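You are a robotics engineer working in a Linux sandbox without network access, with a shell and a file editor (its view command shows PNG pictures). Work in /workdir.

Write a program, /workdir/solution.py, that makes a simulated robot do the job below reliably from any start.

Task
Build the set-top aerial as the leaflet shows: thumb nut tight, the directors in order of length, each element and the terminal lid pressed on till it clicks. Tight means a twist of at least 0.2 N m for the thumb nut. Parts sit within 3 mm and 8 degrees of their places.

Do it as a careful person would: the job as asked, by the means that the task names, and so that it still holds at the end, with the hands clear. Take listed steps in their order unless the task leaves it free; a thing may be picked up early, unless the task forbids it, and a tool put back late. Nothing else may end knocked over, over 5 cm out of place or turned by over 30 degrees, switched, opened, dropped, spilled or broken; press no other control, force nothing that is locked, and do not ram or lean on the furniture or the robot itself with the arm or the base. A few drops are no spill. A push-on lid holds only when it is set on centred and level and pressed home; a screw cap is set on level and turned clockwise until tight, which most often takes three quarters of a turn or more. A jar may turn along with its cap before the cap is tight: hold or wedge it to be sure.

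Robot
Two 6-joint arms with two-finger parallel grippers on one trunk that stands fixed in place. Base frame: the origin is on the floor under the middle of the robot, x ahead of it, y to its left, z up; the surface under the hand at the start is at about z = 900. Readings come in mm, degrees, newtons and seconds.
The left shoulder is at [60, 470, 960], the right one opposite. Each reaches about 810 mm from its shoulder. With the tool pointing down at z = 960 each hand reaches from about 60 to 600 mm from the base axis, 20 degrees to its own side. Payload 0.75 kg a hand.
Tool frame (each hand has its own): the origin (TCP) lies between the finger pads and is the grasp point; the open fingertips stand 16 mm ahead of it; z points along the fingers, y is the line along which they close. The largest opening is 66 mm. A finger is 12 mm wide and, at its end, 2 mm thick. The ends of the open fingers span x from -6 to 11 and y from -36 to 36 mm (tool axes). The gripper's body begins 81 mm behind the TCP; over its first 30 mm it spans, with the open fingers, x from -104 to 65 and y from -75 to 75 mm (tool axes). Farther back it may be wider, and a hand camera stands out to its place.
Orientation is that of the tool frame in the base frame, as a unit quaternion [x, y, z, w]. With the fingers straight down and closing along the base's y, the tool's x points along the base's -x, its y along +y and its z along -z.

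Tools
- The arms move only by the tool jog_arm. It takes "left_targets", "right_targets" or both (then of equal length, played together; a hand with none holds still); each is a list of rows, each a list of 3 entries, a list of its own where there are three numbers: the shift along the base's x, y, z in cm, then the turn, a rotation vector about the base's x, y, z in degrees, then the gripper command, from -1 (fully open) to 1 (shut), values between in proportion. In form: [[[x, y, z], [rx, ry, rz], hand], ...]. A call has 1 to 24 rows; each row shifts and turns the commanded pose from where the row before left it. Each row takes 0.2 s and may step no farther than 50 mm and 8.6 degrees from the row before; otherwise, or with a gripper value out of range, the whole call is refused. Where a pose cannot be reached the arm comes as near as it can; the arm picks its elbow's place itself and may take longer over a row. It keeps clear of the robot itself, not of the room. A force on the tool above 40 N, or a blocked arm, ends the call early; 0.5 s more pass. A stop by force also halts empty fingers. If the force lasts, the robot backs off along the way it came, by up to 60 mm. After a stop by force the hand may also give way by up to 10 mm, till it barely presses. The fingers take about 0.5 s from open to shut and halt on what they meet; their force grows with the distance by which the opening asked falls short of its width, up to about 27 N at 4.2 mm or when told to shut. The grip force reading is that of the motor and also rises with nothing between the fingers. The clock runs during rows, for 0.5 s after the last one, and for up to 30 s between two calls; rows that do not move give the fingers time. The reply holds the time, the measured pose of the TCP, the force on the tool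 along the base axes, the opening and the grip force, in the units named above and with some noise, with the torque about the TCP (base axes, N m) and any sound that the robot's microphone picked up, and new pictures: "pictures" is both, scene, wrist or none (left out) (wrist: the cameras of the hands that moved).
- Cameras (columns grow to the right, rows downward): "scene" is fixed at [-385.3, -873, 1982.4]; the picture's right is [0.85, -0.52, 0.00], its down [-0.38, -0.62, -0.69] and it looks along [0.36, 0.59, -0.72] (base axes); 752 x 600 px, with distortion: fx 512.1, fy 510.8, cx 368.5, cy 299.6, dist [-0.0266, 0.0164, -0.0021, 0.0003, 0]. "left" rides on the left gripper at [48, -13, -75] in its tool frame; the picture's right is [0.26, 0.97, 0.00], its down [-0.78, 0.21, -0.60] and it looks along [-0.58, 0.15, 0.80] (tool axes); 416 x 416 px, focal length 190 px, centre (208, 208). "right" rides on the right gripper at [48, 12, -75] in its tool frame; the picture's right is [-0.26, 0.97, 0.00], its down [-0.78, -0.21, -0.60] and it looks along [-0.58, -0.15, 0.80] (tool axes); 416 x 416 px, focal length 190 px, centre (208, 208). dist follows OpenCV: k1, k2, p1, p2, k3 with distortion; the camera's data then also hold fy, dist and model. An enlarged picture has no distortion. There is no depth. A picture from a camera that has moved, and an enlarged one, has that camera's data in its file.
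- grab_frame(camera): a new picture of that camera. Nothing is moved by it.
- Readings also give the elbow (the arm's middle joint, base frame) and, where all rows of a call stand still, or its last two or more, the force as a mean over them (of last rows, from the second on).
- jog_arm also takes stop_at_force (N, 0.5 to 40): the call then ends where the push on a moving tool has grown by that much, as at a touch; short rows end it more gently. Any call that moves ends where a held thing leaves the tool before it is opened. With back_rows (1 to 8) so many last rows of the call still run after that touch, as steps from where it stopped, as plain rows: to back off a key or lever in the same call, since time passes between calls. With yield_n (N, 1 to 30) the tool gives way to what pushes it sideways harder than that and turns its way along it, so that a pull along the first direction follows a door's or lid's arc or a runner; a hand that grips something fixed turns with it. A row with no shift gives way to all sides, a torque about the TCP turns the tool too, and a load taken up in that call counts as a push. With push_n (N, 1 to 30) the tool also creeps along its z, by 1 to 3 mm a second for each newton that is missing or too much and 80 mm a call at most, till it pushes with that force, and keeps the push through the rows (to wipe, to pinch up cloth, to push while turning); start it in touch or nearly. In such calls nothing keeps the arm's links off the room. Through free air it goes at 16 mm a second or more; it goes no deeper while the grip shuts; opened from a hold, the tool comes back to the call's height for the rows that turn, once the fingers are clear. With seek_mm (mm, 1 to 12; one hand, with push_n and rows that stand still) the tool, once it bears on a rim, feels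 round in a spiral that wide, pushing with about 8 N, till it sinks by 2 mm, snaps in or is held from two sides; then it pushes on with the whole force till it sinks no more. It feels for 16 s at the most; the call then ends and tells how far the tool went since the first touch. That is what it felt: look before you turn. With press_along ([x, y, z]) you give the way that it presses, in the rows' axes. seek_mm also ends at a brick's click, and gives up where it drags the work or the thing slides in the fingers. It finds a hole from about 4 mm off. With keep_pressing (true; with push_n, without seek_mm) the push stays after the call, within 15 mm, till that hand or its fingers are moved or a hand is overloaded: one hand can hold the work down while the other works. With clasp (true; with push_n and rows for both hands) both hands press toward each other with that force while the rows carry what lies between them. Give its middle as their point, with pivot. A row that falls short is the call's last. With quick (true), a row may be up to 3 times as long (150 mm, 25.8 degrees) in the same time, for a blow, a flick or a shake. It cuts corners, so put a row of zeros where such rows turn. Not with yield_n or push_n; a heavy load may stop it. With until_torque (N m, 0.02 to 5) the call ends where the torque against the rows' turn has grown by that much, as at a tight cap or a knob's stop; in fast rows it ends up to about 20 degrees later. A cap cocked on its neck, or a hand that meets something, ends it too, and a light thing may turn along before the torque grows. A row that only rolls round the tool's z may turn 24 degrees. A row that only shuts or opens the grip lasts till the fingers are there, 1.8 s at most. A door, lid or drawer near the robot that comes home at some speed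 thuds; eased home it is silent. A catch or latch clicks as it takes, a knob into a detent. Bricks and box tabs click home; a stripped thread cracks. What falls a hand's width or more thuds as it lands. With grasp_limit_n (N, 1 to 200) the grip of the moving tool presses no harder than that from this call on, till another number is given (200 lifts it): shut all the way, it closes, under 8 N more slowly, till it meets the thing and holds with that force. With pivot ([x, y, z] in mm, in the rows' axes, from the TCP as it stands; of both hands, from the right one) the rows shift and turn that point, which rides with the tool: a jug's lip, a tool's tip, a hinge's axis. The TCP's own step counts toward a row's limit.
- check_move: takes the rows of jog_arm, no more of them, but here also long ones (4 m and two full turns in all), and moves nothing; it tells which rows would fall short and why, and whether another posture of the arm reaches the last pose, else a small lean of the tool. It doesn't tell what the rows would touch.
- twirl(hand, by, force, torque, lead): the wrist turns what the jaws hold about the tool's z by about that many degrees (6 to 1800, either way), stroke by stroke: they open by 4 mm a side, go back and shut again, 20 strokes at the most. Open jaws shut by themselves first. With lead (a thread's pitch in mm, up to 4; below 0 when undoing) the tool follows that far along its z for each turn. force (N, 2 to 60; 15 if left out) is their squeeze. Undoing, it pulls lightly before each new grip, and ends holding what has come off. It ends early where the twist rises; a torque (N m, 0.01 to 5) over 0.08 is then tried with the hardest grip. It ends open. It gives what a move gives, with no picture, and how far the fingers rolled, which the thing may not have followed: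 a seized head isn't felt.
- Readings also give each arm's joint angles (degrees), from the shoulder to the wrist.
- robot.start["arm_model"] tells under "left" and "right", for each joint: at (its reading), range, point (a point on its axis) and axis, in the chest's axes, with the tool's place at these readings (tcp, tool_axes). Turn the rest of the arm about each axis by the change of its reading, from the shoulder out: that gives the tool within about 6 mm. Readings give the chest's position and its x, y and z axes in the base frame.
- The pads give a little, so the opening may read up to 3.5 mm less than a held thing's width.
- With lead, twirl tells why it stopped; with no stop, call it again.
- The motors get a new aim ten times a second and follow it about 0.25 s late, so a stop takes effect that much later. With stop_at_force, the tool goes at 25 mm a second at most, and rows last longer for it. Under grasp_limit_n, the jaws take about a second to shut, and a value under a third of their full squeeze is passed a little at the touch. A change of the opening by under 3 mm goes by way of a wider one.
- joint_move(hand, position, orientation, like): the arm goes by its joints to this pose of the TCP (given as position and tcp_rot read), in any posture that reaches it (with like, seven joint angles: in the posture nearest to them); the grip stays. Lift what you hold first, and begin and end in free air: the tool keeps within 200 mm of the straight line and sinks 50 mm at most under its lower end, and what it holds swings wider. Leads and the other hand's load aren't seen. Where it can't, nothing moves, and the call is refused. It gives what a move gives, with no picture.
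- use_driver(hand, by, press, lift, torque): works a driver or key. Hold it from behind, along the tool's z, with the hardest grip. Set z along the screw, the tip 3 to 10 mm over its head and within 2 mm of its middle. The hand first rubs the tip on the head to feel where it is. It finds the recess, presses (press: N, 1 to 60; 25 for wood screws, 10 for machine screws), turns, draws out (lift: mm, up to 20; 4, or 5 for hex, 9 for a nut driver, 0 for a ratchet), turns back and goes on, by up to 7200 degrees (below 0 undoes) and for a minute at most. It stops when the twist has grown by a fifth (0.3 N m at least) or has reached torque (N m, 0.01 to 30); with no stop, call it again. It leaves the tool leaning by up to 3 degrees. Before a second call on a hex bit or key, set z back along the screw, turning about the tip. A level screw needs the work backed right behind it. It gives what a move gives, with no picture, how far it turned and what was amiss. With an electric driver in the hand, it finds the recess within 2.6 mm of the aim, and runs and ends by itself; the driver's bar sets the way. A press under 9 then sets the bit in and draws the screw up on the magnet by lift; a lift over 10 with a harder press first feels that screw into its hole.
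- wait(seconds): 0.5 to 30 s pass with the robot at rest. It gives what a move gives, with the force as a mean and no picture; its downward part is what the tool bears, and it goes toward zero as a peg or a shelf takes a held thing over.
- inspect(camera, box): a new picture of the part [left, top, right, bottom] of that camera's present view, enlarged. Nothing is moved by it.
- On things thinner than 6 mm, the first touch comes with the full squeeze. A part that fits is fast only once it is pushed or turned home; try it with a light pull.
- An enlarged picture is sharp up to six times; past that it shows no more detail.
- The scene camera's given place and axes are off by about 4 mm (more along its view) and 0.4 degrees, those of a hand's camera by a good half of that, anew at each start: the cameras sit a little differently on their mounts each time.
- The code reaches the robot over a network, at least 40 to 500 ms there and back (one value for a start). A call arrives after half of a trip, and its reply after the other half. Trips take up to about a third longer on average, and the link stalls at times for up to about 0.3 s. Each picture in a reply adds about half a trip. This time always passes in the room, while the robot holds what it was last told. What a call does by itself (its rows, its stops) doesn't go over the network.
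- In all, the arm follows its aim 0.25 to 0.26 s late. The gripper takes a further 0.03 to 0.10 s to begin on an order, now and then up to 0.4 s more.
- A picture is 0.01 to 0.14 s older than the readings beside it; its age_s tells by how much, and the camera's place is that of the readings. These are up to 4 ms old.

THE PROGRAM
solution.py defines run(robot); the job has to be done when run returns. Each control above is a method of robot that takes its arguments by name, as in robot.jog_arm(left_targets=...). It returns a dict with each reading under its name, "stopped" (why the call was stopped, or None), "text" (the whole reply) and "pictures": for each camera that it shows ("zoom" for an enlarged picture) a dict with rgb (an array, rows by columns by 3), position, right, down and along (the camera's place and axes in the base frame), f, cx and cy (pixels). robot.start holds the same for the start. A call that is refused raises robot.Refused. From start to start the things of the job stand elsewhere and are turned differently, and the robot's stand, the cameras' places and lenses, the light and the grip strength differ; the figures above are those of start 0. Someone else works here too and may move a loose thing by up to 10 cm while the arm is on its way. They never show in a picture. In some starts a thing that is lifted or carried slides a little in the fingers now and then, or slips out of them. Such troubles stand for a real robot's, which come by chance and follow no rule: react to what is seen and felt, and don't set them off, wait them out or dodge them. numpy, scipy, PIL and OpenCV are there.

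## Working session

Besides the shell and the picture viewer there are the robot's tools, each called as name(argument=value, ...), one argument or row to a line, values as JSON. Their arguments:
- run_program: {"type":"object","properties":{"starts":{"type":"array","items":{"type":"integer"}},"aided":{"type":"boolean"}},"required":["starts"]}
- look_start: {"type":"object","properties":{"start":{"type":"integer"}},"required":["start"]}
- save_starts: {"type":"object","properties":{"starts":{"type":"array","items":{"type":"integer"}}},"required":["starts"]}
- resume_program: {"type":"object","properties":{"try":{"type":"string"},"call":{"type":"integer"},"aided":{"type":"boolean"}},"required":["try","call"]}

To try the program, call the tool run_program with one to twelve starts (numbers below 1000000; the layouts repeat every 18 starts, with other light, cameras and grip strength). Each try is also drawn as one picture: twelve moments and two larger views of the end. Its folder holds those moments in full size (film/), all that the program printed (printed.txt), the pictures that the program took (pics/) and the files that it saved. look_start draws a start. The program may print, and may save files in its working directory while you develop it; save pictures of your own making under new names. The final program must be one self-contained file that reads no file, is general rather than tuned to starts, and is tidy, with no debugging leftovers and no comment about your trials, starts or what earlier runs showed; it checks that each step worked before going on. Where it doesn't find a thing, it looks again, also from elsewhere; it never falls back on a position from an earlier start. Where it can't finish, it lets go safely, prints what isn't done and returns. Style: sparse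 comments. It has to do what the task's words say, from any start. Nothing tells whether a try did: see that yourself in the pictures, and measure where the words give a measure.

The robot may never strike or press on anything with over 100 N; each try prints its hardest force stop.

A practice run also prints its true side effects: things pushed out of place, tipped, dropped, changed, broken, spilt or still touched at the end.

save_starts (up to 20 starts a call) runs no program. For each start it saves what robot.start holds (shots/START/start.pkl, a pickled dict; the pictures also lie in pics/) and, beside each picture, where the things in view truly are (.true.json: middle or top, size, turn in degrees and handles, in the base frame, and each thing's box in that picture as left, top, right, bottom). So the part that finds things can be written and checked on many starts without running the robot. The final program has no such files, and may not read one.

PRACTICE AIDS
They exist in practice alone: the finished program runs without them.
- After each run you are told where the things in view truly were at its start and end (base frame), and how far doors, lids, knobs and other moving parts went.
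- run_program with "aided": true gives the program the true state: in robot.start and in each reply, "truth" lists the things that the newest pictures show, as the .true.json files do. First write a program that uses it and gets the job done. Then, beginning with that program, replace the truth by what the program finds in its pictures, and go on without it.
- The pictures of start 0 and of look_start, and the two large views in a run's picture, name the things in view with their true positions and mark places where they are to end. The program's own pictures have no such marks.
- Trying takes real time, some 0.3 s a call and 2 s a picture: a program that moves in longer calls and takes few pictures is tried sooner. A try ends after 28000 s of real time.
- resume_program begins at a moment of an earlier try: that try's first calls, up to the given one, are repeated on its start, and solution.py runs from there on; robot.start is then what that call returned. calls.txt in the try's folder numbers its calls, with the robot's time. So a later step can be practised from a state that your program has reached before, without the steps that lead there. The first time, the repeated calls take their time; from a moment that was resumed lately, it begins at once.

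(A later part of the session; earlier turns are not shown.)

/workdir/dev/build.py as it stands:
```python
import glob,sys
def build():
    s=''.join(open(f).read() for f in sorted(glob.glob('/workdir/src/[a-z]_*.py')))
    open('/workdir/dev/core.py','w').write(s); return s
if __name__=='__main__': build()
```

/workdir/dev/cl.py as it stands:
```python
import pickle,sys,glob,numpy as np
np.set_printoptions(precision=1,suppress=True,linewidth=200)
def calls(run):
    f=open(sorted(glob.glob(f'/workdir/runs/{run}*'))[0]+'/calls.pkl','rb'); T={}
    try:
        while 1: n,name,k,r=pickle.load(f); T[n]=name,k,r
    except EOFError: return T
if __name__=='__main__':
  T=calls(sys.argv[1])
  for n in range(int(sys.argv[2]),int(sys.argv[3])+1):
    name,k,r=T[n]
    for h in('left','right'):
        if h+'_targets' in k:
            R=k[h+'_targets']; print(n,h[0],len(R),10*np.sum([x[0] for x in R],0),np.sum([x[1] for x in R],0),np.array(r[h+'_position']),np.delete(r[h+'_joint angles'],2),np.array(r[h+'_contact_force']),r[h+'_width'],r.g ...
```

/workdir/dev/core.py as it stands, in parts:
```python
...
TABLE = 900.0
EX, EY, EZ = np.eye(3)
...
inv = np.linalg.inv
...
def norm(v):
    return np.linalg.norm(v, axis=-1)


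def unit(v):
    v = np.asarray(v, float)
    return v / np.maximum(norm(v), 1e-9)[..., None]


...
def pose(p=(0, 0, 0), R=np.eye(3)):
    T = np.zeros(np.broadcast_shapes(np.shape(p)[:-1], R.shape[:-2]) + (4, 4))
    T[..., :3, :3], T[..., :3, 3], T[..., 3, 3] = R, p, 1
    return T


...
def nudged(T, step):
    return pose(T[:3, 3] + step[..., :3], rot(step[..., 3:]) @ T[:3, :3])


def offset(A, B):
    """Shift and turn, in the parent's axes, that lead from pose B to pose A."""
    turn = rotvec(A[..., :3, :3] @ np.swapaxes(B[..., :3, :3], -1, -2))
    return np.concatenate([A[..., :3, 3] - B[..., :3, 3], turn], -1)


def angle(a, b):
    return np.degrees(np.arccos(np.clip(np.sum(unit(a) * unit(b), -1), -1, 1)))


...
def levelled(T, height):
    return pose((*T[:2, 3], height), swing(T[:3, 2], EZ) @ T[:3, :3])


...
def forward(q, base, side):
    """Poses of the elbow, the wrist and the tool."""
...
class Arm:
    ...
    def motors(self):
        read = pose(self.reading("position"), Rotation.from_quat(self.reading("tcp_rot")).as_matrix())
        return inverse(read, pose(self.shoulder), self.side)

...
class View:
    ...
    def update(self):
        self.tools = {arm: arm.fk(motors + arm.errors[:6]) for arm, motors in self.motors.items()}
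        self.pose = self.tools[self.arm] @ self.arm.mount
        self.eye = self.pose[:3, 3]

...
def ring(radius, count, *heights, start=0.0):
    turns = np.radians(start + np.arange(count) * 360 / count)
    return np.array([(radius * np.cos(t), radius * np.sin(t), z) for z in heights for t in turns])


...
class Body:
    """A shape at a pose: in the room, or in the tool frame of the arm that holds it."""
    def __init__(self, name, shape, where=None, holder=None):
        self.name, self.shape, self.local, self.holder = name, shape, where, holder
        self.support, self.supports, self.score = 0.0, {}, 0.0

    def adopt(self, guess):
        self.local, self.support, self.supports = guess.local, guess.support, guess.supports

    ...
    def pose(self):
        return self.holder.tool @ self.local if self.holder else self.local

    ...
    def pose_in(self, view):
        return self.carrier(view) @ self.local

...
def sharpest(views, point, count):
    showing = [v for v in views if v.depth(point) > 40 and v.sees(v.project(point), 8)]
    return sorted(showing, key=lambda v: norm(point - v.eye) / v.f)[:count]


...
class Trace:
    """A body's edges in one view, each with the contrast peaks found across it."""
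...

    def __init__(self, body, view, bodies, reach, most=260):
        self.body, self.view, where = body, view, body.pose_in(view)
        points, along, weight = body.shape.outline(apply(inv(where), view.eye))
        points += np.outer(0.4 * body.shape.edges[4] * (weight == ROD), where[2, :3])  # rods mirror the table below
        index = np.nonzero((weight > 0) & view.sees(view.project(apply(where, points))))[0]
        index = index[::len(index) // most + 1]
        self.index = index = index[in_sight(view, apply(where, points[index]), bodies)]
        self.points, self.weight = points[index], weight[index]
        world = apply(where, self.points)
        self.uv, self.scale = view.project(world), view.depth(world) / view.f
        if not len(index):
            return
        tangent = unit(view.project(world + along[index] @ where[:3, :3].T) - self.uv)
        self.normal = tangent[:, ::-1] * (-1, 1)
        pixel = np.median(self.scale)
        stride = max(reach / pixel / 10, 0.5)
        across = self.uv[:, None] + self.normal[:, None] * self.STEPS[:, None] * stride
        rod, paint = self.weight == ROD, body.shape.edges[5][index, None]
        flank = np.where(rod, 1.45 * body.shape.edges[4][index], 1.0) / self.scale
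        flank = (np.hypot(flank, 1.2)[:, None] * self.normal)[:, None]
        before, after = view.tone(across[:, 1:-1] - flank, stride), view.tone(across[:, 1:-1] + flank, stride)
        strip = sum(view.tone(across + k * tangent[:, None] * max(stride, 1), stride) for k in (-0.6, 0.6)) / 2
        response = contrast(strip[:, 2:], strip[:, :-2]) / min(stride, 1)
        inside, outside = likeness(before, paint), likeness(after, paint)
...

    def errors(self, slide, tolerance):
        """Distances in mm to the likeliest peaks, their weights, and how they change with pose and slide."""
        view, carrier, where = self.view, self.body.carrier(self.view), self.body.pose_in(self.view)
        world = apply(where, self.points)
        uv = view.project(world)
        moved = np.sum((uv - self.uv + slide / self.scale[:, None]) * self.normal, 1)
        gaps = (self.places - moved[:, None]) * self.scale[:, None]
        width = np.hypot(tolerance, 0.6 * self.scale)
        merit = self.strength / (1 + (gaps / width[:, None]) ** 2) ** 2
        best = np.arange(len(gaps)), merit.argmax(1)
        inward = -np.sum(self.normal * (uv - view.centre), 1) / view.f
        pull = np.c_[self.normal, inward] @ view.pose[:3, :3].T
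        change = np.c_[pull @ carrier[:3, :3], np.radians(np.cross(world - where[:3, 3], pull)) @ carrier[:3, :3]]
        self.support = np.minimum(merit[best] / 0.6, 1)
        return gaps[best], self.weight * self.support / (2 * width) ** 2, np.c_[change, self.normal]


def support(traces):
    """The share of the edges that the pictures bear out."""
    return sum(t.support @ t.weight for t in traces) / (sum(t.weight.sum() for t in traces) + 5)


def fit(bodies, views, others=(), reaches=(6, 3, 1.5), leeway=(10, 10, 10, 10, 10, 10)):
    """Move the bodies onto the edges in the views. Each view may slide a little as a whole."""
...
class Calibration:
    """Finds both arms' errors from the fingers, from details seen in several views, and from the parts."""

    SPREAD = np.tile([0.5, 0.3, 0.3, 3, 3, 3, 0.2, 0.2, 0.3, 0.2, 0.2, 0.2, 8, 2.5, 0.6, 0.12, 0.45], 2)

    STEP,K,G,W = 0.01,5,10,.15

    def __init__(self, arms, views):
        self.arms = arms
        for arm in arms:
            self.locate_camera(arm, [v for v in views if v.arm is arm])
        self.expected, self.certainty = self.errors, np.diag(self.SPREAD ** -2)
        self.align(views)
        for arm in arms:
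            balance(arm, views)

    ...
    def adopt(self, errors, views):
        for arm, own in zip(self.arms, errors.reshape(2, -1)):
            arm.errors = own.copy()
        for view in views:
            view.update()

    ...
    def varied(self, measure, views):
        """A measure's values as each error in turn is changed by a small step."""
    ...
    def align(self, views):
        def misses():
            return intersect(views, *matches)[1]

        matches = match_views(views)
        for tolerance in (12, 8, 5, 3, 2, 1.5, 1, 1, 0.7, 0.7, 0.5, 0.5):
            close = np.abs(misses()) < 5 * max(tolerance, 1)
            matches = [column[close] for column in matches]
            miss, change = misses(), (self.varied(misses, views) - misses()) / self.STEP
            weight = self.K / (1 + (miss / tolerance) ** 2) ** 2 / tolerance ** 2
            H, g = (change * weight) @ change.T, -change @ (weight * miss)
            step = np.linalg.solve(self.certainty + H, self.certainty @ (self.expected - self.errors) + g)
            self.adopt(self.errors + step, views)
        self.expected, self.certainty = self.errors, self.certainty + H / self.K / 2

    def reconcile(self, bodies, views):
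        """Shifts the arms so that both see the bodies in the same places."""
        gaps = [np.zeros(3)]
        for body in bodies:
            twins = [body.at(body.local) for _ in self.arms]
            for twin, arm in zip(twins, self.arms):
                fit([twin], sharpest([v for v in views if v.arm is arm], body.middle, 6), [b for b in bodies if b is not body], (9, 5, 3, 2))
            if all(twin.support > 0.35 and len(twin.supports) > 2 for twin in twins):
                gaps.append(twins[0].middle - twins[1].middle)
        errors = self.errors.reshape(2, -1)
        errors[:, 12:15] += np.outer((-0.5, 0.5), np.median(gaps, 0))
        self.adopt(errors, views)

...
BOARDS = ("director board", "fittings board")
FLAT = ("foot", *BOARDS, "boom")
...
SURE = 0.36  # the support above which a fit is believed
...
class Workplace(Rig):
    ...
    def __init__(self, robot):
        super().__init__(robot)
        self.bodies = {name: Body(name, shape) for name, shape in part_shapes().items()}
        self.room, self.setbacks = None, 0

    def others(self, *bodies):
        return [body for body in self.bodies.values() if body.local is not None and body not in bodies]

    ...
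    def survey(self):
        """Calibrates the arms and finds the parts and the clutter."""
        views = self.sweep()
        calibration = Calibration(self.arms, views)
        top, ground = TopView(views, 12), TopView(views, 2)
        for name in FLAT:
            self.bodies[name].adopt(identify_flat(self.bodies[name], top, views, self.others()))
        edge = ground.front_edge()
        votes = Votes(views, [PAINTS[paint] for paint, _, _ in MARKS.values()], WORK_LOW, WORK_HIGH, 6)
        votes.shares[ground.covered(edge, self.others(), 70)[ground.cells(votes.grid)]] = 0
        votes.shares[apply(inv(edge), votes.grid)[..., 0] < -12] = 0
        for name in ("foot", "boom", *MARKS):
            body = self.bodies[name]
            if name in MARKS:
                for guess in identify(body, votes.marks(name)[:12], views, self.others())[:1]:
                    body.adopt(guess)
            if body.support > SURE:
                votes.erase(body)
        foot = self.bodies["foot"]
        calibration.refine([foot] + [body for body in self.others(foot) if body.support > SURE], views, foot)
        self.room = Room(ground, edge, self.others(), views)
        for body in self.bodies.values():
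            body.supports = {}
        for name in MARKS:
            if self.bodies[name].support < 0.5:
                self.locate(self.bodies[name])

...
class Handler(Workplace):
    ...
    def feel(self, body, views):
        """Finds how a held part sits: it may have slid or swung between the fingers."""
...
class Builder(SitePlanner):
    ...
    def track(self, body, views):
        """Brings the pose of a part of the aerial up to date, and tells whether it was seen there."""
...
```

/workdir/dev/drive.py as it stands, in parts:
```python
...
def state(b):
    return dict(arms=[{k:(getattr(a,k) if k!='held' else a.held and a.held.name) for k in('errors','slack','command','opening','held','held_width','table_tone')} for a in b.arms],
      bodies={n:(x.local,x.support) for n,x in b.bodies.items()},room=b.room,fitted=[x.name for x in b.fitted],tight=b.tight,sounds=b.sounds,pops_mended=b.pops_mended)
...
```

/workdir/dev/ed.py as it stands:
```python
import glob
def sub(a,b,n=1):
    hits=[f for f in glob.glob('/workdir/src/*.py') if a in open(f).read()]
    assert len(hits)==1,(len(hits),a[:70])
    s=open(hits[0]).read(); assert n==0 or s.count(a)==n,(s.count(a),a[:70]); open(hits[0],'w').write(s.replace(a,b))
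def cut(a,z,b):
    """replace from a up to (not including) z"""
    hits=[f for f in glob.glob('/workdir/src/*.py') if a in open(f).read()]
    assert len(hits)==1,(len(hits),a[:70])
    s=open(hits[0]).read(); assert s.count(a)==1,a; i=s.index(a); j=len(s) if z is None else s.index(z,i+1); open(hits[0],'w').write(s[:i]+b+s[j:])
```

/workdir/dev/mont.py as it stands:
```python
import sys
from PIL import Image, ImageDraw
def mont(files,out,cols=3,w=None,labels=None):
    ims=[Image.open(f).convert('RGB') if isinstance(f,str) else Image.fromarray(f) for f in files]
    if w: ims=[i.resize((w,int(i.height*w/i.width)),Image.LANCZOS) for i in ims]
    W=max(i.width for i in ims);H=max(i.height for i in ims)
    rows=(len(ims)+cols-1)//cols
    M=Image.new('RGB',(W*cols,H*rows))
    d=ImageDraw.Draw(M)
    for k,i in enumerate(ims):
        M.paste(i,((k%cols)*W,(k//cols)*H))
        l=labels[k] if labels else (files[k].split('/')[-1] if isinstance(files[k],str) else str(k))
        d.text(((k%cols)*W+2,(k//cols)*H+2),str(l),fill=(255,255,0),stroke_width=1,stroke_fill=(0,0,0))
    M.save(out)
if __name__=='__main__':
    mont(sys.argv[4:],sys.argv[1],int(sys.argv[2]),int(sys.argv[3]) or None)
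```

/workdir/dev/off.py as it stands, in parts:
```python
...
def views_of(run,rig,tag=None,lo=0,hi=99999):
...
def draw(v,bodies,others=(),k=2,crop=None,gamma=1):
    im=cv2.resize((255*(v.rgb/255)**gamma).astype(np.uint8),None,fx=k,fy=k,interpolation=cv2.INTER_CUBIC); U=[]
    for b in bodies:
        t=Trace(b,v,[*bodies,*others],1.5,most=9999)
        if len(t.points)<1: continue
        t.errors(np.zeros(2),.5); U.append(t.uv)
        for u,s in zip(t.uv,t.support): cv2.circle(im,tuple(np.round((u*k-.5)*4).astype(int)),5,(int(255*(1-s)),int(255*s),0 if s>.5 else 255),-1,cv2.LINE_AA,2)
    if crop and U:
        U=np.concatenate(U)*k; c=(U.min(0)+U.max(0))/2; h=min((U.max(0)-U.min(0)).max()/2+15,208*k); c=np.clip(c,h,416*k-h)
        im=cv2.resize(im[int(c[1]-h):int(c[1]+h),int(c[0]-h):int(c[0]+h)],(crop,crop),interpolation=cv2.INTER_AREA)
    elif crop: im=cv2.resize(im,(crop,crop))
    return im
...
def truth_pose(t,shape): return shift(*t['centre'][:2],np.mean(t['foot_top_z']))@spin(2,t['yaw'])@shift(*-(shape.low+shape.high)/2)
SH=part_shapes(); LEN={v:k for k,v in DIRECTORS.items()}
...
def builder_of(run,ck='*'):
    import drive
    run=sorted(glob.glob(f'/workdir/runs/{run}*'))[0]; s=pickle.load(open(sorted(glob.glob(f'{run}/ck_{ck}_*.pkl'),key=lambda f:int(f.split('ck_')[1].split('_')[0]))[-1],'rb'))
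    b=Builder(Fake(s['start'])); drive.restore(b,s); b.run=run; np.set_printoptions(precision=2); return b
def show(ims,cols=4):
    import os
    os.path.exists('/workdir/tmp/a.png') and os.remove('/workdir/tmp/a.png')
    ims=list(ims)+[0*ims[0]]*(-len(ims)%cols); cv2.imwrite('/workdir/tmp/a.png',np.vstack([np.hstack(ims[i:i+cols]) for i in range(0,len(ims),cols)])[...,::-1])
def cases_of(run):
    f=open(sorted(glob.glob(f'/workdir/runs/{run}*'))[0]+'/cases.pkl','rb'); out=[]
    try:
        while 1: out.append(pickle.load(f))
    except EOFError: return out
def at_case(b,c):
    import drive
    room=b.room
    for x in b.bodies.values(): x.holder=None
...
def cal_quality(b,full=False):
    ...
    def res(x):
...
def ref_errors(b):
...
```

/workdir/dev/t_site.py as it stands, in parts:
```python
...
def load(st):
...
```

```bash
cd /workdir; sed -n '/^def .*rest\|^MARKS\|^FLOORS/,$p' src/h_find.py | sed -n '1,400p' | awk '/^class (TopView|Votes)/{skip=1} /^def /{skip=0} !skip' 
```

```text
FLOORS = (0, 8)  # heights of the table and of the boards' plates
MARKS = {  # the patch of paint that gives a part away: paint, place, size
    "dipole": ("white", (0, 0, 13), 30), **{paint: (paint, (0, 0, 6), 18) for paint in DIRECTORS},
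    "reflector": ("black", (0, 0, 30), 18), "mast": ("black", (0, 0, 95), 24), "nut": ("brass", (0, 0, 10), 20),
    "lid": ("grey", (0, 0, 5), 30)}
RESTING_UPS = {  # the directions of a part that can point up when it lies about
    "mast": [EZ, EX + 0.11 * EZ, EY + 0.06 * EZ], "nut": [EZ, -EZ, EX + 0.5 * EZ, EX + 2 * EZ],
    "lid": [EZ, -EZ, EX, EY], "reflector": [EZ, EX, EX + EZ],
    **dict.fromkeys(["dipole", *DIRECTORS], [EZ, -EZ, EX, EX + EZ])}


def standing(up):
    return spin(0, 180) if up[2] < -0.99 else pose(R=swing(up, EZ))


def round_outline(corners, step):
    return np.concatenate([between(a, b, step) for a, b in zip(corners, np.roll(corners, 1, 0))])


def guesses(body, mark, views):
    """Poses that explain the paints round a mark, the best one for each way the part may lie."""
    shape, (_, anchor, size) = body.shape, MARKS[body.name]
    radius = norm(shape.corners - anchor).max() + size / 4 + 8
    low = np.r_[mark[:2] - radius, TABLE + 1]
    high = np.r_[mark[:2] + radius, mark[2] + min(radius, 10 + shape.high[2] - anchor[2]) + 20]
    votes = Votes(views, np.unique(shape.paints, axis=0), low, high, np.clip(radius / 40, 2, 3))
    channel = votes.channel(shape.paints)
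    odds = 1 / np.sqrt(np.bincount(channel)[channel])
    pick = CHANCE.choice(len(channel), 160, p=odds / odds.sum())
    skin, normals, channel = shape.skin[pick] - anchor, shape.normals[pick], channel[pick]
    gyration = np.sqrt(np.mean(norm(skin) ** 2) - np.mean(skin ** 2, 0))

    def merit(T):
        inner = apply(T, skin - normals * (1.8 + size / 50))
        outer = apply(T, skin + normals * (3.5 + size / 50))
        sunk = np.maximum(TABLE - inner[..., 2].min(-1), 0)
        return np.mean(votes.read(inner, channel) - 0.7 * votes.read(outer, channel), -1) - 0.02 * sunk

    found = []
    for up in RESTING_UPS[body.name]:
        for rise in (0, -22, 22) if body.name == "reflector" and up is EZ else (0,):
            T = pose(mark + rise * EZ) @ spin(2, np.arange(0, 360, 1.5)) @ standing(up)
            for spread in (9, 7, 5, 4, 3, 2, 1.5, 1):
                T = np.repeat(T[np.argsort(-merit(T))[:2 + int(spread * 2)]], 16, 0)
                noise = CHANCE.normal(size=(len(T), 6)) * spread * (np.arange(len(T)) % 16 > 0)[:, None]
                T = T @ pose(noise[:, :3] * (0.3 + size / 150), rot(noise[:, 3:] * np.minimum(40 / gyration, 0.5)))
            score = merit(T)
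            found.append((score.max(), T[score.argmax()] @ shift(*-np.array(anchor))))
    return found


def lowest(body):
    return apply(body.pose, body.shape.corners)[:, 2].min() - TABLE


def variants(body):
    """Poses that a rough guess is easily mistaken for."""
    name, where = body.name, body.local
    if name in FLAT:
        flat = pose((*body.middle[:2], TABLE + 7.5)) @ spin(2, heading(where[:3, 0]))
        return [flat @ spin(0, roll) @ shift(z=-7.5) for roll in range(0, 360, 90 if name == "boom" else 360)]
    middle = {"nut": 10.1, "lid": 5, "dipole": 13.3, "mast": 95, "reflector": 35}.get(name, 7)
    centred, poses = where @ shift(z=middle), [where]
    if abs(where[2, 2]) < 0.85:
        turns = [spin(2, 90)] if name == "mast" else [spin(1, turn) for turn in (90, 180, 270)]
        poses += [centred @ turn @ shift(z=-middle) for turn in turns]
    if name == "reflector":
        poses += [where @ shift(z=rung) for where in poses[:3:2] for rung in (-28, 28)]
    upright = levelled(centred @ spin(1, 180 * (where[2, 2] < 0)), centred[2, 3])
    for turn in {"mast": (0, 45, 90, 135), "nut": (0, 15), "lid": (0, 90)}.get(name, (0,)):
        poses += [upright @ spin(2, turn) @ spin(1, flip) @ shift(z=-middle) for flip in (180, 0)]
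        poses += [levelled(poses[-1], TABLE + floor - body.shape.low[2]) for floor in FLOORS]
    if name == "nut":
        poses += [upright @ spin(2, turn) @ spin(1, 50) @ shift(z=-middle) for turn in range(0, 360, 45)]
    return [where for where in poses if lowest(body.at(where)) > -8]


def rated(guess):
    """Scores a fitted body that lies about: standing flat is likely, floating or sunk in the table is not."""
    height, upright = lowest(guess), guess.local[2, 2]
    flat = upright > 0.997 and min(abs(height - floor) for floor in FLOORS) < 2
    guess.score = guess.support + 0.04 * (upright > 0.95) + 0.04 * flat - 0.03 * max(-2 - height, height - 22, 0)
    return guess


def holes_shown(boom, views):
    """From -1 to 1: whether the boom's holes show as dark spots in the views that face their side."""
    holes, dark = apply(boom.pose, [(x, 0, 15) for x in HOLES.values()]), []
    for view in views:
        spots = view.project(holes + np.outer((0, -8, 8), boom.pose[:3, 0])[:, None])
        light = view.tone(spots)[..., 0]
        seen = view.sees(spots).all(0) & (angle(view.eye - holes, boom.pose[:3, 2]) < 72)
        dark += list((light[1:].min(0) - light[0])[seen] > 0.08)
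    return (2 * sum(dark) - len(dark)) / (len(dark) + 2)


def best(bodies):
    return max(bodies, key=lambda body: body.score)


def fitted(body, where, views, others, reaches=(3, 1.5)):
    guess = body.at(where)
    fit([guess], sharpest(views, guess.middle, 4), others, reaches, leeway=(10, 10, 10, 2, 2, 10))
    core = apply(guess.local, body.shape.skin[::6] - 2.5 * body.shape.normals[::6])
    overlap = sum(np.mean(other.shape.distance(apply(inv(other.pose), core)) < -0.5) for other in others)
    rated(guess).score -= overlap
    if body.name == "boom":
        guess.score += 0.3 * holes_shown(guess, views) + 0.15 * (guess.local[2, 2] > 0.9)
    return guess


def polished(body, views, others):
    """The best fit in the neighbourhood of a rough pose."""
    tries = [fitted(body, where, views, others) for where in [body.local, *variants(body)]]
    for spread in (2.5, 1.5):
        for guess in sorted(tries, key=lambda guess: -guess.score)[:3]:
            tries += [fitted(body, nudged(guess.local, spread * step * (1, 1, 0.4, 1, 1, 2)), views, others)
                      for step in CHANCE.normal(size=(3, 6))]
    return best(tries)


def identify(body, marks, views, others):
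    """The best fit of a loose part at each of the marks, the likeliest first."""
    found, most = [], 0.15
    for mark in marks:
        showing = sharpest(views, mark, 7)
        if body.shape.high.max() > 110:
            showing += [v for v in views if v.f < 250 and v not in showing and norm(v.eye - mark) < 500]
        options = guesses(body, mark, showing) if len(showing) > 1 else []
        own = max([0] + [merit for merit, _ in options])
        most = max(most, own)
        tries = [fitted(body, where, views, others, (6, 3, 1.5)) for merit, where in options if merit > 0.55 * most]
        if tries:
            found.append(polished(best(tries), views, others) if best(tries).score > 0.17 else best(tries))
            found[-1].score += own / 2
            if found[-1].score > 0.8:
                break
    return sorted(found, key=lambda guess: -guess.score)


def identify_flat(body, top, views, others):
    for other in others:
        if other.name in FLAT:
            top.tone[top.under(other)] = 0
    tries = [Body(body.name, body.shape, where) for where in top.guesses(body)]
    for guess in tries:
        near = sorted(views, key=lambda view: norm(view.eye - guess.middle) / view.f)
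        fit([guess], near[:12], others, reaches=(4, 2, 1.5), leeway=(5, 5, 2, 0.05, 0.05, 3))
    return best(map(rated, tries))
```

```bash
cd /workdir/dev; cat > t.py <<'E'
from off import *
b=builder_of('024_start7'); C=cases_of('024_start7'); E=pickle.load(open(b.run+'/newcal.pkl','rb'))
ims=[]
for n in (922,928,934,847):
    c=[c for c in C if c[0]==n and c[1]=='track'][0]
    body,V=at_case(b,c); r=b.bodies['lid']
    for a,e in zip(b.arms,E.reshape(2,-1)): a.errors=e
    for v in V: v.update()
    b.feel(r,V); b.track(body,V); print(r.support,r.supports.values(),angle(r.pose[:3,2],EZ),c[5]['lid'][0]['tilt'])
    for v in V: ims.append(draw(v,[r,body],b.others(body,r),gamma=.7,k=1))
show(ims,4)
E
python t.py
```

```text
0.3700887023767017 dict_values([np.float64(0.642455622284192), np.float64(0.19974205584130508)]) 1.9154221613056022 2
0.3494619097245619 dict_values([np.float64(0.6028529409854063), np.float64(0.0781156075105611)]) 34.48419248929976 4
0.3656694122083271 dict_values([np.float64(0.6786972200034489), np.float64(0.1584113362172302)]) 33.55099866067152 33
0.4824128123204757 dict_values([np.float64(0.7015644912283433), np.float64(0.3389864008305028)]) 4.475059966459507 23
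```

View /workdir/tmp/a.png

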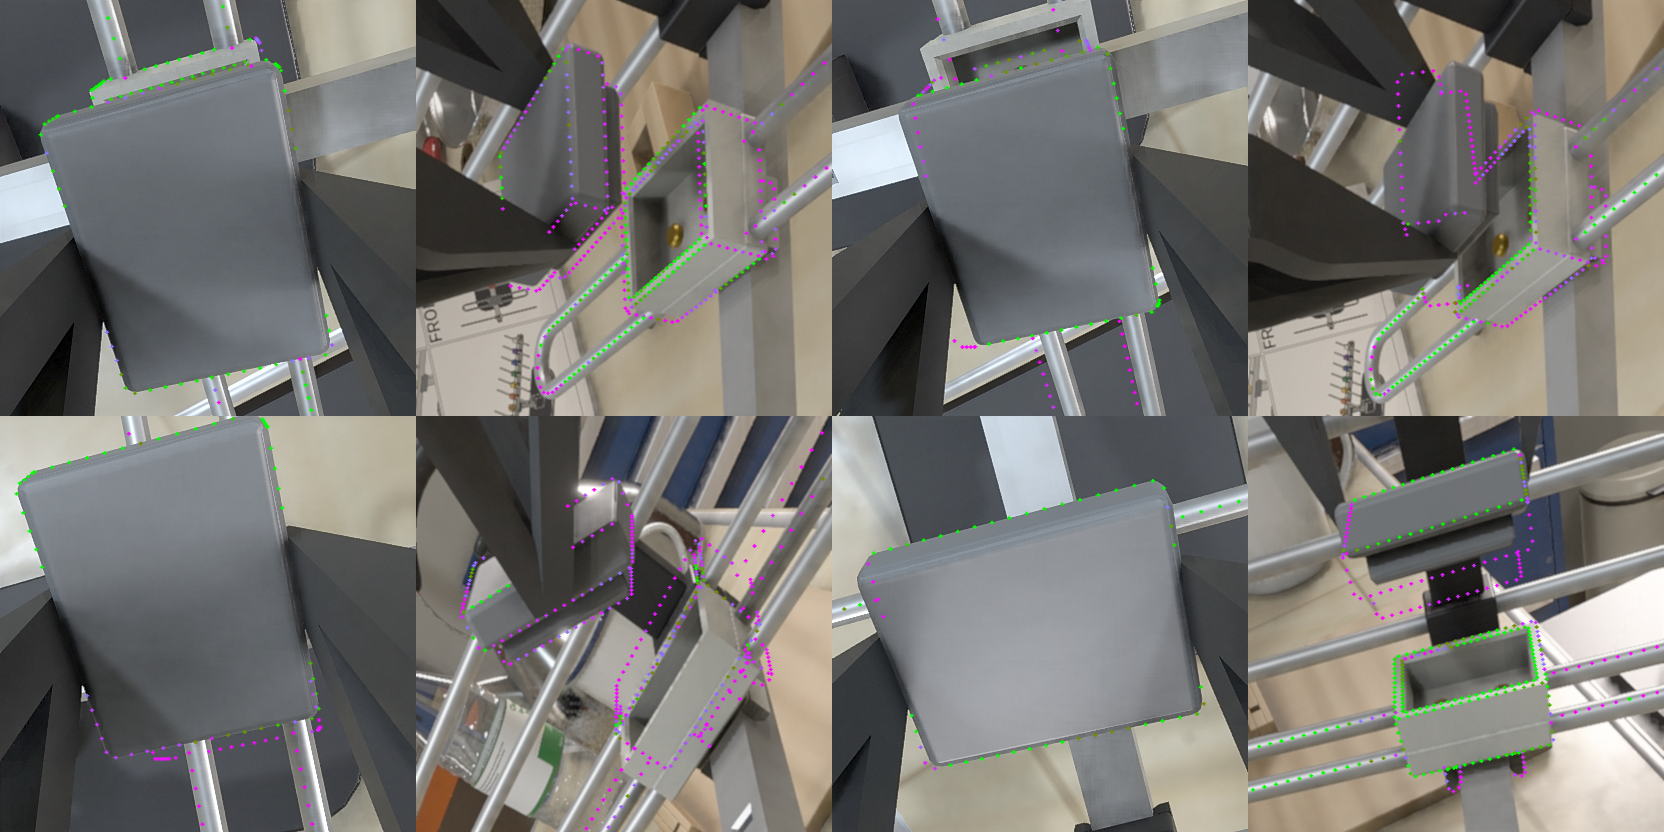

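```bash
cd /workdir/dev; cat > t.py <<'E'
from off import *
from cl import calls
np.set_printoptions(precision=2)
b=builder_of('024_start7'); C=cases_of('024_start7'); ref=ref_errors(b); E=pickle.load(open(b.run+'/newcal.pkl','rb')); T=calls('024_start7')
for c in C:
    if c[1]!='feel' or len(c[2][1])<2 or not 650<c[0]<950: continue
    body,V=at_case(b,c)
    for a,e in zip(b.arms,ref.reshape(2,-1)): a.errors=e
    v=[v for v in V if v.arm is not body.holder][0]; v.update()
    name='dipole' if c[0]>700 else 'reflector'; t=c[5][name][0]
    if t['tilt']>3 or c[5][name][1]!=c[0]: continue
    P=truth_pose(t,SH[name]); tries=[]
    for d in [0*EX,*ring(4,6,0),*ring(8,10,0)]:
        g=Body(name,SH[name],pose(v.pose[:3,:3]@d)@P); fit([g],[v],[body] if name!=body.name else [],(4,2,1.2),leeway=(3,3,3,1,1,1)); tries.append(g)
    g=max(tries,key=lambda g:g.support); cc=Body(name,SH[name],P).middle; d=unit(g.middle-v.eye); w=cc-v.eye
    age=pickle.load(open(glob.glob(f'{b.run}/rec/{v.n:04d}*.pkl')[0],'rb')).get('age_s')
    print(v.n,v.arm.name,f'{g.support:.2f}',d*(w@d)-w,v.motors[v.arm].round(),round(norm(w)),age,np.array(v.state[v.arm.name+'_position'])-forward(v.motors[v.arm],pose(v.arm.shoulder),v.arm.side)[2][:3,3])
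E
python t.py
```

```text
657 left 0.50 [-0.36 -0.29  1.01] [58. 34. 51. 40. 38. 19.] 206 0.025 [ 0.45 -0.74 -0.32]
660 left 0.44 [-0.37 -0.22  0.59] [58. 34. 51. 40. 38. 19.] 210 0.026 [ 0.46 -0.81 -0.19]
674 left 0.59 [-0.24  0.03 -0.16] [58. 35. 51. 40. 38. 19.] 207 0.026 [ 0.55 -0.63 -0.22]
677 left 0.46 [-0.15 -0.32  0.97] [58. 35. 51. 40. 38. 19.] 208 0.039 [ 0.36 -0.92 -0.31]
707 left 0.31 [-0.77 -0.44 -0.09] [ 76.   3.  81. -25.  37.  52.] 317 0.05 [ 0.39 -0.2   0.09]
711 left 0.27 [-0.94 -0.75 -0.14] [ 84.   1. 106. -93.  29. 147.] 308 0.045 [ 0.86 -0.26 -0.31]
725 left 0.22 [-1.25 -1.05  0.06] [ 85.   1. 106. -93.  29. 147.] 311 0.034 [ 0.55 -0.29 -0.08]
728 left 0.19 [-0.39 -0.24 -0.25] [ 85.   1. 106. -93.  29. 147.] 309 0.029 [ 0.46 -0.18 -0.1 ]
743 left 0.22 [-0.94 -0.87  0.34] [ 85.   1. 106. -93.  29. 147.] 311 0.046 [ 0.61 -0.49 -0.13]
759 left 0.17 [-0.09 -0.06 -0.03] [ 85.   1. 106. -93.  29. 147.] 310 0.046 [ 0.63 -0.17 -0.32]
791 left 0.32 [-4.09 -0.29  0.3 ] [ 23. -16. 120.  62.  56.  70.] 484 0.017 [-1.48 -0.93 -0.57]
793 left 0.00 [0. 0. 0.] [ 40.   9. 105.  78.  50. 118.] 331 0.035 [-1.67 -1.11  0.34]
803 right 0.00 [0. 0. 0.] [ 63.  -3.  91.   3.  41. -37.] 196 0.028 [-0.1   0.25 -0.82]
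805 right 0.00 [-0.  0.  0.] [ 75.  18.  90. -69.  36. -43.] 223 0.026 [ 1.2  -0.37  0.14]
818 left 0.47 [-0.52 -0.01  0.03] [49. 25. 70. 58. 43. 52.] 241 0.023 [-0.43 -0.4  -0.59]
821 left 0.39 [-0.65 -0.01  0.03] [49. 25. 70. 58. 43. 52.] 241 0.019 [-0.4  -0.43 -0.68]
833 left 0.40 [ 0.42 -0.27  0.33] [48. 27. 63. 51. 51. 64.] 260 0.029 [-0.59 -0.83 -0.81]
836 left 0.43 [ 0.18 -0.08  0.1 ] [48. 27. 62. 51. 51. 64.] 258 0.02 [-0.64 -0.79 -0.86]
842 left 0.51 [ 0.26 -0.   -0.1 ] [44. 35. 54. 59. 63. 78.] 257 0.031 [-0.66 -0.8  -0.62]
847 left 0.50 [ 0.21 -0.2   0.23] [44. 36. 53. 59. 63. 78.] 257 0.038 [-0.98 -0.32 -0.5 ]
851 left 0.50 [ 0.17 -0.23  0.28] [44. 36. 53. 59. 63. 78.] 256 0.044 [-0.87 -0.39 -0.52]
855 left 0.51 [ 0.2  -0.22  0.25] [44. 36. 53. 59. 63. 78.] 256 0.018 [-0.85 -0.38 -0.52]
862 left 0.19 [3.11 0.51 1.46] [ 52. -36. 117.   5.  40.  24.] 522 0.025 [ 0.52 -0.66  0.24]
865 left 0.69 [7.87 0.03 0.44] [ 28.  24.  97.  83.  94. -69.] 415 0.046 [ 0.11 -1.63 -0.61]
879 right 0.00 [ 0. -0.  0.] [ 49.   1.  85.  38.  50. -61.] 180 0.049 [-0.56  0.53  0.4 ]
881 right 0.00 [0. 0. 0.] [ 68.  22.  65. -10.  54. -91.] 250 0.033 [ 0.59 -0.66 -0.36]
895 left 0.52 [ 0.52 -0.21  0.29] [51. 30. 63. 53. 44. 55.] 221 0.026 [-0.6  -0.75 -1.01]
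922 left 0.43 [ 0.05 -0.07  0.14] [ 80.   5.  88. -49.  32. 143.] 299 0.035 [-0.03 -0.71 -0.49]
925 left 0.37 [-0.03 -0.09  0.08] [ 80.   5.  88. -49.  32. 143.] 299 0.018 [ 0.18 -0.68 -0.6 ]
928 left 0.39 [-0.11 -0.28  0.23] [ 80.   5.  88. -49.  32. 143.] 299 0.04 [-0.12 -0.34 -0.63]
934 left 0.39 [ 0.44 -0.23  0.72] [41. 17. 92. 87. 48.  2.] 302 0.023 [-0.37 -0.86 -1.  ]
939 left 0.40 [-0.26  0.01  0.12] [ 41.  22.  67.  59.  65. 151.] 313 0.018 [-1.55 -0.99 -0.01]
945 left 0.50 [-0.39  0.41 -0.73] [59.  9. 73. 18. 38. 30.] 310 0.035 [ 0.56 -0.63 -0.08]
```

```bash
cd /workdir/dev; python - <<'E'
from ed import *
sub("self.support, self.supports, self.score = 0.0, {}, 0.0","self.support, self.traces, self.score = 0.0, [], 0.0")
sub("self.local, self.support, self.supports = guess.local, guess.support, guess.supports","self.local, self.support, self.traces = guess.local, guess.support, guess.traces")
sub("def __init__(self, body, view, bodies, reach, most=260):\n        self.body, self.view, where = body, view, body.pose_in(view)",
    "def __init__(self, body, view, bodies, reach, slide, most=260):\n        self.body, self.view, self.slide, where = body, view, slide, body.pose_in(view)")
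sub("        self.normal = tangent[:, ::-1] * (-1, 1)\n","        self.normal, self.uv = tangent[:, ::-1] * (-1, 1), self.uv + slide / self.scale[:, None]\n")
sub("    def errors(self, slide, tolerance):",'''    def votes(self, slides):
        """How much contrast the edges would lie on for each of these slides of the view."""
        profile = np.pad(ndimage.convolve1d(np.minimum(self.strength, 0.6), (0.25, 0.75, 1, 0.75, 0.25)), ((0, 0), (1, 1)))
        steps = np.clip(np.round(slides @ self.normal.T / (self.scale * self.stride)), -11, 11).astype(int)
        return profile[np.arange(len(profile)), steps + 11] @ self.weight

    def errors(self, tolerance):''')
sub("        stride = max(reach / pixel / 10, 0.5)","        self.stride = stride = max(reach / pixel / 10, 0.5)")
sub("(uv - self.uv + slide / self.scale[:, None])","(uv - self.uv + self.slide / self.scale[:, None])")
cut("def support(traces):",None,'''def support(traces, play=4.0):
    """The share of the edges that the pictures bear out; a view that had to slide far counts for little."""
    borne_out = sum(t.support @ t.weight / (1 + (norm(t.slide) / play) ** 4) for t in traces)
    return borne_out / (sum(t.weight.sum() for t in traces) + 5)


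SEARCH = np.array([point for point in itertools.product(np.linspace(-1, 1, 21), repeat=2) if norm(point) < 1.01])


def fit(bodies, views, others=(), reaches=(6, 3, 1.5), leeway=(10, 10, 10, 10, 10, 10), search=False):
    """Moves the bodies onto the edges in the views. Each view may slide a little as a whole."""
    first, count, holder = [b.local for b in bodies], 6 * len(bodies), bodies[0].holder
    slides = np.zeros((len(views), 2))
    play = np.repeat([0.15 if view.arm is holder else 0.7 for view in views], 2)
    stiffness = np.r_[np.resize(np.array(leeway, float), count), play] ** -2
    for stage, reach in enumerate(reaches):
        traces = {(i, j): Trace(body, view, [*bodies, *others], reach, slides[j])
                  for i, body in enumerate(bodies) for j, view in enumerate(views)}
        traces = {key: trace for key, trace in traces.items() if len(trace.points) > 5}
        searching = search and not stage
        for (_, j), trace in traces.items() if searching else ():
            slides[j] = reach * SEARCH[np.argmax((trace.votes(reach * SEARCH) + 0.1) * (1 - 0.15 * norm(SEARCH)))]
        for share in (0.25, 0.2, 0.15, 0.12) if searching else (0.6, 0.45, 0.3, 0.2):
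            drift = np.r_[np.concatenate([offset(b.local, f) for b, f in zip(bodies, first)]), slides.ravel()]
            H, g = np.diag(stiffness), -stiffness * drift
            for (i, j), trace in traces.items():
                gap, weight, change = trace.errors(reach * share)
                k = np.r_[6 * i:6 * i + 6, count + 2 * j:count + 2 * j + 2]
                H[np.ix_(k, k)] += change.T @ (change * weight[:, None])
                g[k] += change.T @ (gap * weight)
            step = np.linalg.solve(H, g)
            slides += step[count:].reshape(-1, 2)
            for i, body in enumerate(bodies):
                body.local = nudged(body.local, step[6 * i:6 * i + 6])
    for i, body in enumerate(bodies):
        body.traces = [trace for key, trace in traces.items() if key[0] == i]
        body.support = support(body.traces)
''')
sub("    STEP,K,G,W = 0.01,5,10,.15\n\n","")
sub("0.12, 0.45], 2)\n","0.12, 0.45], 2)\n    STEP = 0.01\n")
sub("        self.expected, self.certainty = self.errors, np.diag(self.SPREAD ** -2)\n        self.align(views)\n","        self.expected, self.certainty = self.errors, np.diag(self.SPREAD ** -2)\n        self.align(views)\n")
sub("weight = self.K / (1","weight = 1 / (1")
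sub("self.certainty + H / self.K / 2","self.certainty + H / 2")
cut("    def reconcile(",None,'''    def adjust(self, bodies, views, grounded=()):
        """Explains by the errors why views had to slide when the bodies were fitted; returns the new certainty."""
        def sightings():
            return np.array([inv(trace.view.pose) @ trace.body.pose_in(trace.view) for _, trace in traces])

        n, size = len(self.SPREAD), len(self.SPREAD) + 6 * len(bodies)
        traces = [(i, t) for i, body in enumerate(bodies) for t in body.traces if support([t], 20) > 0.3]
        if not traces:
            return self.certainty
        places = np.array([trace.body.local for _, trace in traces])
        moved = (places @ inv(sightings()) @ self.varied(sightings, views)).reshape(-1, 4, 4)
        motions = offset(moved, np.tile(places, (n, 1, 1))).reshape(n, -1, 6).transpose(1, 2, 0) / self.STEP
        sums = np.zeros((len(traces), size + 1, size + 1))
        for (i, trace), motion, total in zip(traces, motions, sums):
            gap, weight, change = trace.errors(0.4)
            rows = np.c_[change[:, :6] @ motion, change[:, :6], -gap - change[:, 6:] @ trace.slide]
            k = np.r_[:n, n + 6 * i:n + 6 * i + 6, size]
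            total[np.ix_(k, k)] = rows.T @ (rows * weight[:, None]) / max(1, weight.sum() * 0.15 ** 2)
        known = np.eye(size + 1) * 0.01
        known[:n, :n], known[:n, size] = self.certainty, self.certainty @ (self.errors - self.expected)
        for body in grounded:
            k = n + 6 * bodies.index(body) + np.arange(2, 5)
            known[k, k], known[k, size] = 10, 10 * offset(body.local, levelled(body.local, TABLE))[2:5]
        step = np.r_[np.zeros(size), 1]
        for tolerance in (40, 20, 10, 6, 5, 5):
            trust = 1 / (1 + sums @ step @ step / tolerance ** 2) ** 2
            H = known + np.tensordot(trust, sums, 1)
            step[:size] = -np.linalg.solve(H[:size, :size], H[:size, size])
        self.adopt(self.errors + step[:n], views)
        for body, move in zip(bodies, step[n:size].reshape(-1, 6)):
            body.local = nudged(body.local, move * (not body.holder))
        return inv(inv(H[:size, :size])[:n, :n])

    def refine(self, bodies, views, grounded):
        """Adjusts errors and bodies together. The grounded bodies lie flat on the table."""
        for reaches in ((9, 3), (4, 2), (2,)):
            for body in bodies:
                others = [other for other in bodies if other is not body]
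                fit([body], sharpest(views, body.middle, 9), others, reaches, search=len(reaches) > 1)
            certainty = self.adjust(bodies, views, grounded)
        self.expected, self.certainty = self.errors, 0.85 * np.diag(self.SPREAD ** -2) + 0.15 * certainty

    def learn(self, body):
        """Every good sighting of a part in several views improves the calibration a little."""
        if body.support > 0.4 and len(body.traces) > 1:
            self.certainty = self.adjust([body], [trace.view for trace in body.traces])
            self.expected = self.errors
''')
sub("        calibration = Calibration(self.arms, views)","        self.calibration = Calibration(self.arms, views)")
cut('''        foot = self.bodies["foot"]
        calibration.refine''',"        self.room = Room",'''        grounded = [self.bodies[name] for name in ("foot", *BOARDS)]
        self.calibration.refine(grounded + [body for body in self.others(*grounded) if body.support > SURE], views, grounded)
''')
sub("            body.supports = {}\n","            body.traces = []\n")
sub("self.room, self.setbacks = None, 0","self.room, self.calibration, self.setbacks = None, None, 0")
E
sed -i 's/Trace(b,v,\[\*bodies,\*others\],1.5,most=9999)/Trace(b,v,[*bodies,*others],1.5,next((t.slide for t in b.traces if t.view is v),np.zeros(2)),most=9999)/; s/t.errors(np.zeros(2),.5)/t.errors(.5)/' off.py
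grep -n "supports" ../src/*.py
cat > t_cal.py <<'E'
from off import *
cv2.setNumThreads(1)
for s in sys.argv[1:]:
    b=builder_of(f'024_start{s}',ck='[45]?'); N=[x for x in b.others() if x.support>SURE or x.name in FLAT]
    for a in b.arms: a.errors=np.zeros(17)
    V=[v for v in views_of(b.run,b,None,0,60) if v.f<191][:26]
    c=Calibration(b.arms,V); t=time.process_time()
    c.refine(N,V,[b.bodies[n] for n in ('foot',*BOARDS)]); print(s,'ref ',cal_quality(b),round(time.process_time()-t,1)); k=0; t=0
    pickle.dump((c.errors,c.certainty),open(b.run+'/newcal0.pkl','wb'))
    for case in cases_of(f'024_start{s}'):
        if case[1] not in('examine','feel'): continue
        E=c.errors; body,V=at_case(b,case); c.adopt(E,[])
        if case[1]=='examine': V=views_of(b.run,b,None,case[0]+1,case[0]+8)[:2]
        for v in V: v.update()
        if len(V)<2: continue
        fit([body],V,b.others(body),(8,3,1.5),search=True)
        if body.support>.4:
            t-=time.process_time(); c.learn(body); k+=1; t+=time.process_time()
            if k in(8,30,45): print('  ',k,case[0],cal_quality(b),round(t/k,2))
    pickle.dump(c.errors,open(b.run+'/newcal.pkl','wb'))
E
export OMP_NUM_THREADS=1 OPENBLAS_NUM_THREADS=1; python t_cal.py 0 1 > ../tmp/o1 & (sleep 1; python t_cal.py 4 7); wait; cat ../tmp/o1
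```

```text
../src/l_handle.py:54:        fit([guess], [view, *body.supports], self.others(body), (4, 2, 1.5), leeway=(4, 4, 4, 1.5, 1.5, 3))
../src/l_handle.py:55:        if guess.supports.get(view, 0) < 0.4 * body.support:
../src/l_handle.py:57:        body.local, body.supports = guess.local, {}
4 ref  med 0.70 p90 1.53 gauge [-5.58  0.6   0.98  0.09 -0.31  0.22] hi L [-0.23  0.11 -0.04] R [0.57 0.22 0.39] 2.8
   8 128 med 0.64 p90 1.44 gauge [-5.4   0.59  0.83  0.07 -0.18  0.21] hi L [-0.09  0.1  -0.06] R [0.36 0.22 0.34] 0.01
   30 492 med 0.59 p90 1.53 gauge [-5.39  0.5   1.12  0.03 -0.18  0.19] hi L [-0.14  0.02  0.28] R [0.2  0.11 0.11] 0.01
   45 639 med 0.56 p90 1.63 gauge [-5.38  0.54  1.12  0.05 -0.13  0.19] hi L [-0.12  0.02  0.28] R [0.22 0.05 0.13] 0.01
7 ref  med 0.79 p90 1.46 gauge [ 1.22  0.66  0.39  0.02 -0.32  0.19] hi L [-0.5  -0.37  0.23] R [0.78 0.25 0.09] 2.7
   8 153 med 0.65 p90 1.28 gauge [ 1.16  0.68  0.24  0.02 -0.2   0.16] hi L [-0.23 -0.31  0.16] R [0.44 0.22 0.06] 0.01
   30 613 med 0.68 p90 1.39 gauge [ 1.14  0.78  0.22  0.01 -0.21  0.17] hi L [-0.19 -0.29  0.16] R [0.4  0.2  0.04] 0.01
   45 756 med 0.74 p90 1.52 gauge [ 1.15  0.65 -0.    0.   -0.17  0.14] hi L [-0.12 -0.32  0.21] R [ 0.3   0.18 -0.  ] 0.01
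0 ref  med 0.56 p90 1.13 gauge [ 1.02 -1.16  0.19 -0.11 -0.19 -0.14] hi L [0.14 0.09 0.19] R [-0.08 -0.09 -0.07] 2.7
   8 114 med 0.70 p90 1.26 gauge [ 1.16 -1.1   0.22 -0.07 -0.25 -0.15] hi L [0.4  0.1  0.03] R [-0.25 -0.09  0.02] 0.01
   30 526 med 0.63 p90 1.13 gauge [ 1.23 -1.07  0.43 -0.07 -0.2  -0.17] hi L [0.25 0.08 0.25] R [-0.12 -0.15 -0.11] 0.01
   45 693 med 0.71 p90 1.23 gauge [ 1.39 -1.05  0.27 -0.07 -0.21 -0.21] hi L [ 0.07 -0.03  0.18] R [ 0.04 -0.02 -0.05] 0.01
1 ref  med 0.48 p90 1.20 gauge [-1.27 -1.    0.13  0.01 -0.05 -0.22] hi L [0.01 0.04 0.06] R [-0.14  0.25 -0.01] 2.6
   8 167 med 0.50 p90 1.14 gauge [-1.33 -0.94  0.14  0.02 -0.15 -0.22] hi L [-0.04  0.03  0.01] R [0.15 0.26 0.04] 0.01
   30 520 med 0.58 p90 1.12 gauge [-1.42 -0.91  0.4   0.01 -0.13 -0.24] hi L [-0.12  0.04  0.08] R [ 0.29  0.1  -0.08] 0.01
   45 676 med 0.53 p90 1.11 gauge [-1.4  -0.92  0.33  0.03 -0.17 -0.23] hi L [-0.12  0.03  0.09] R [ 0.35  0.11 -0.05] 0.01
```

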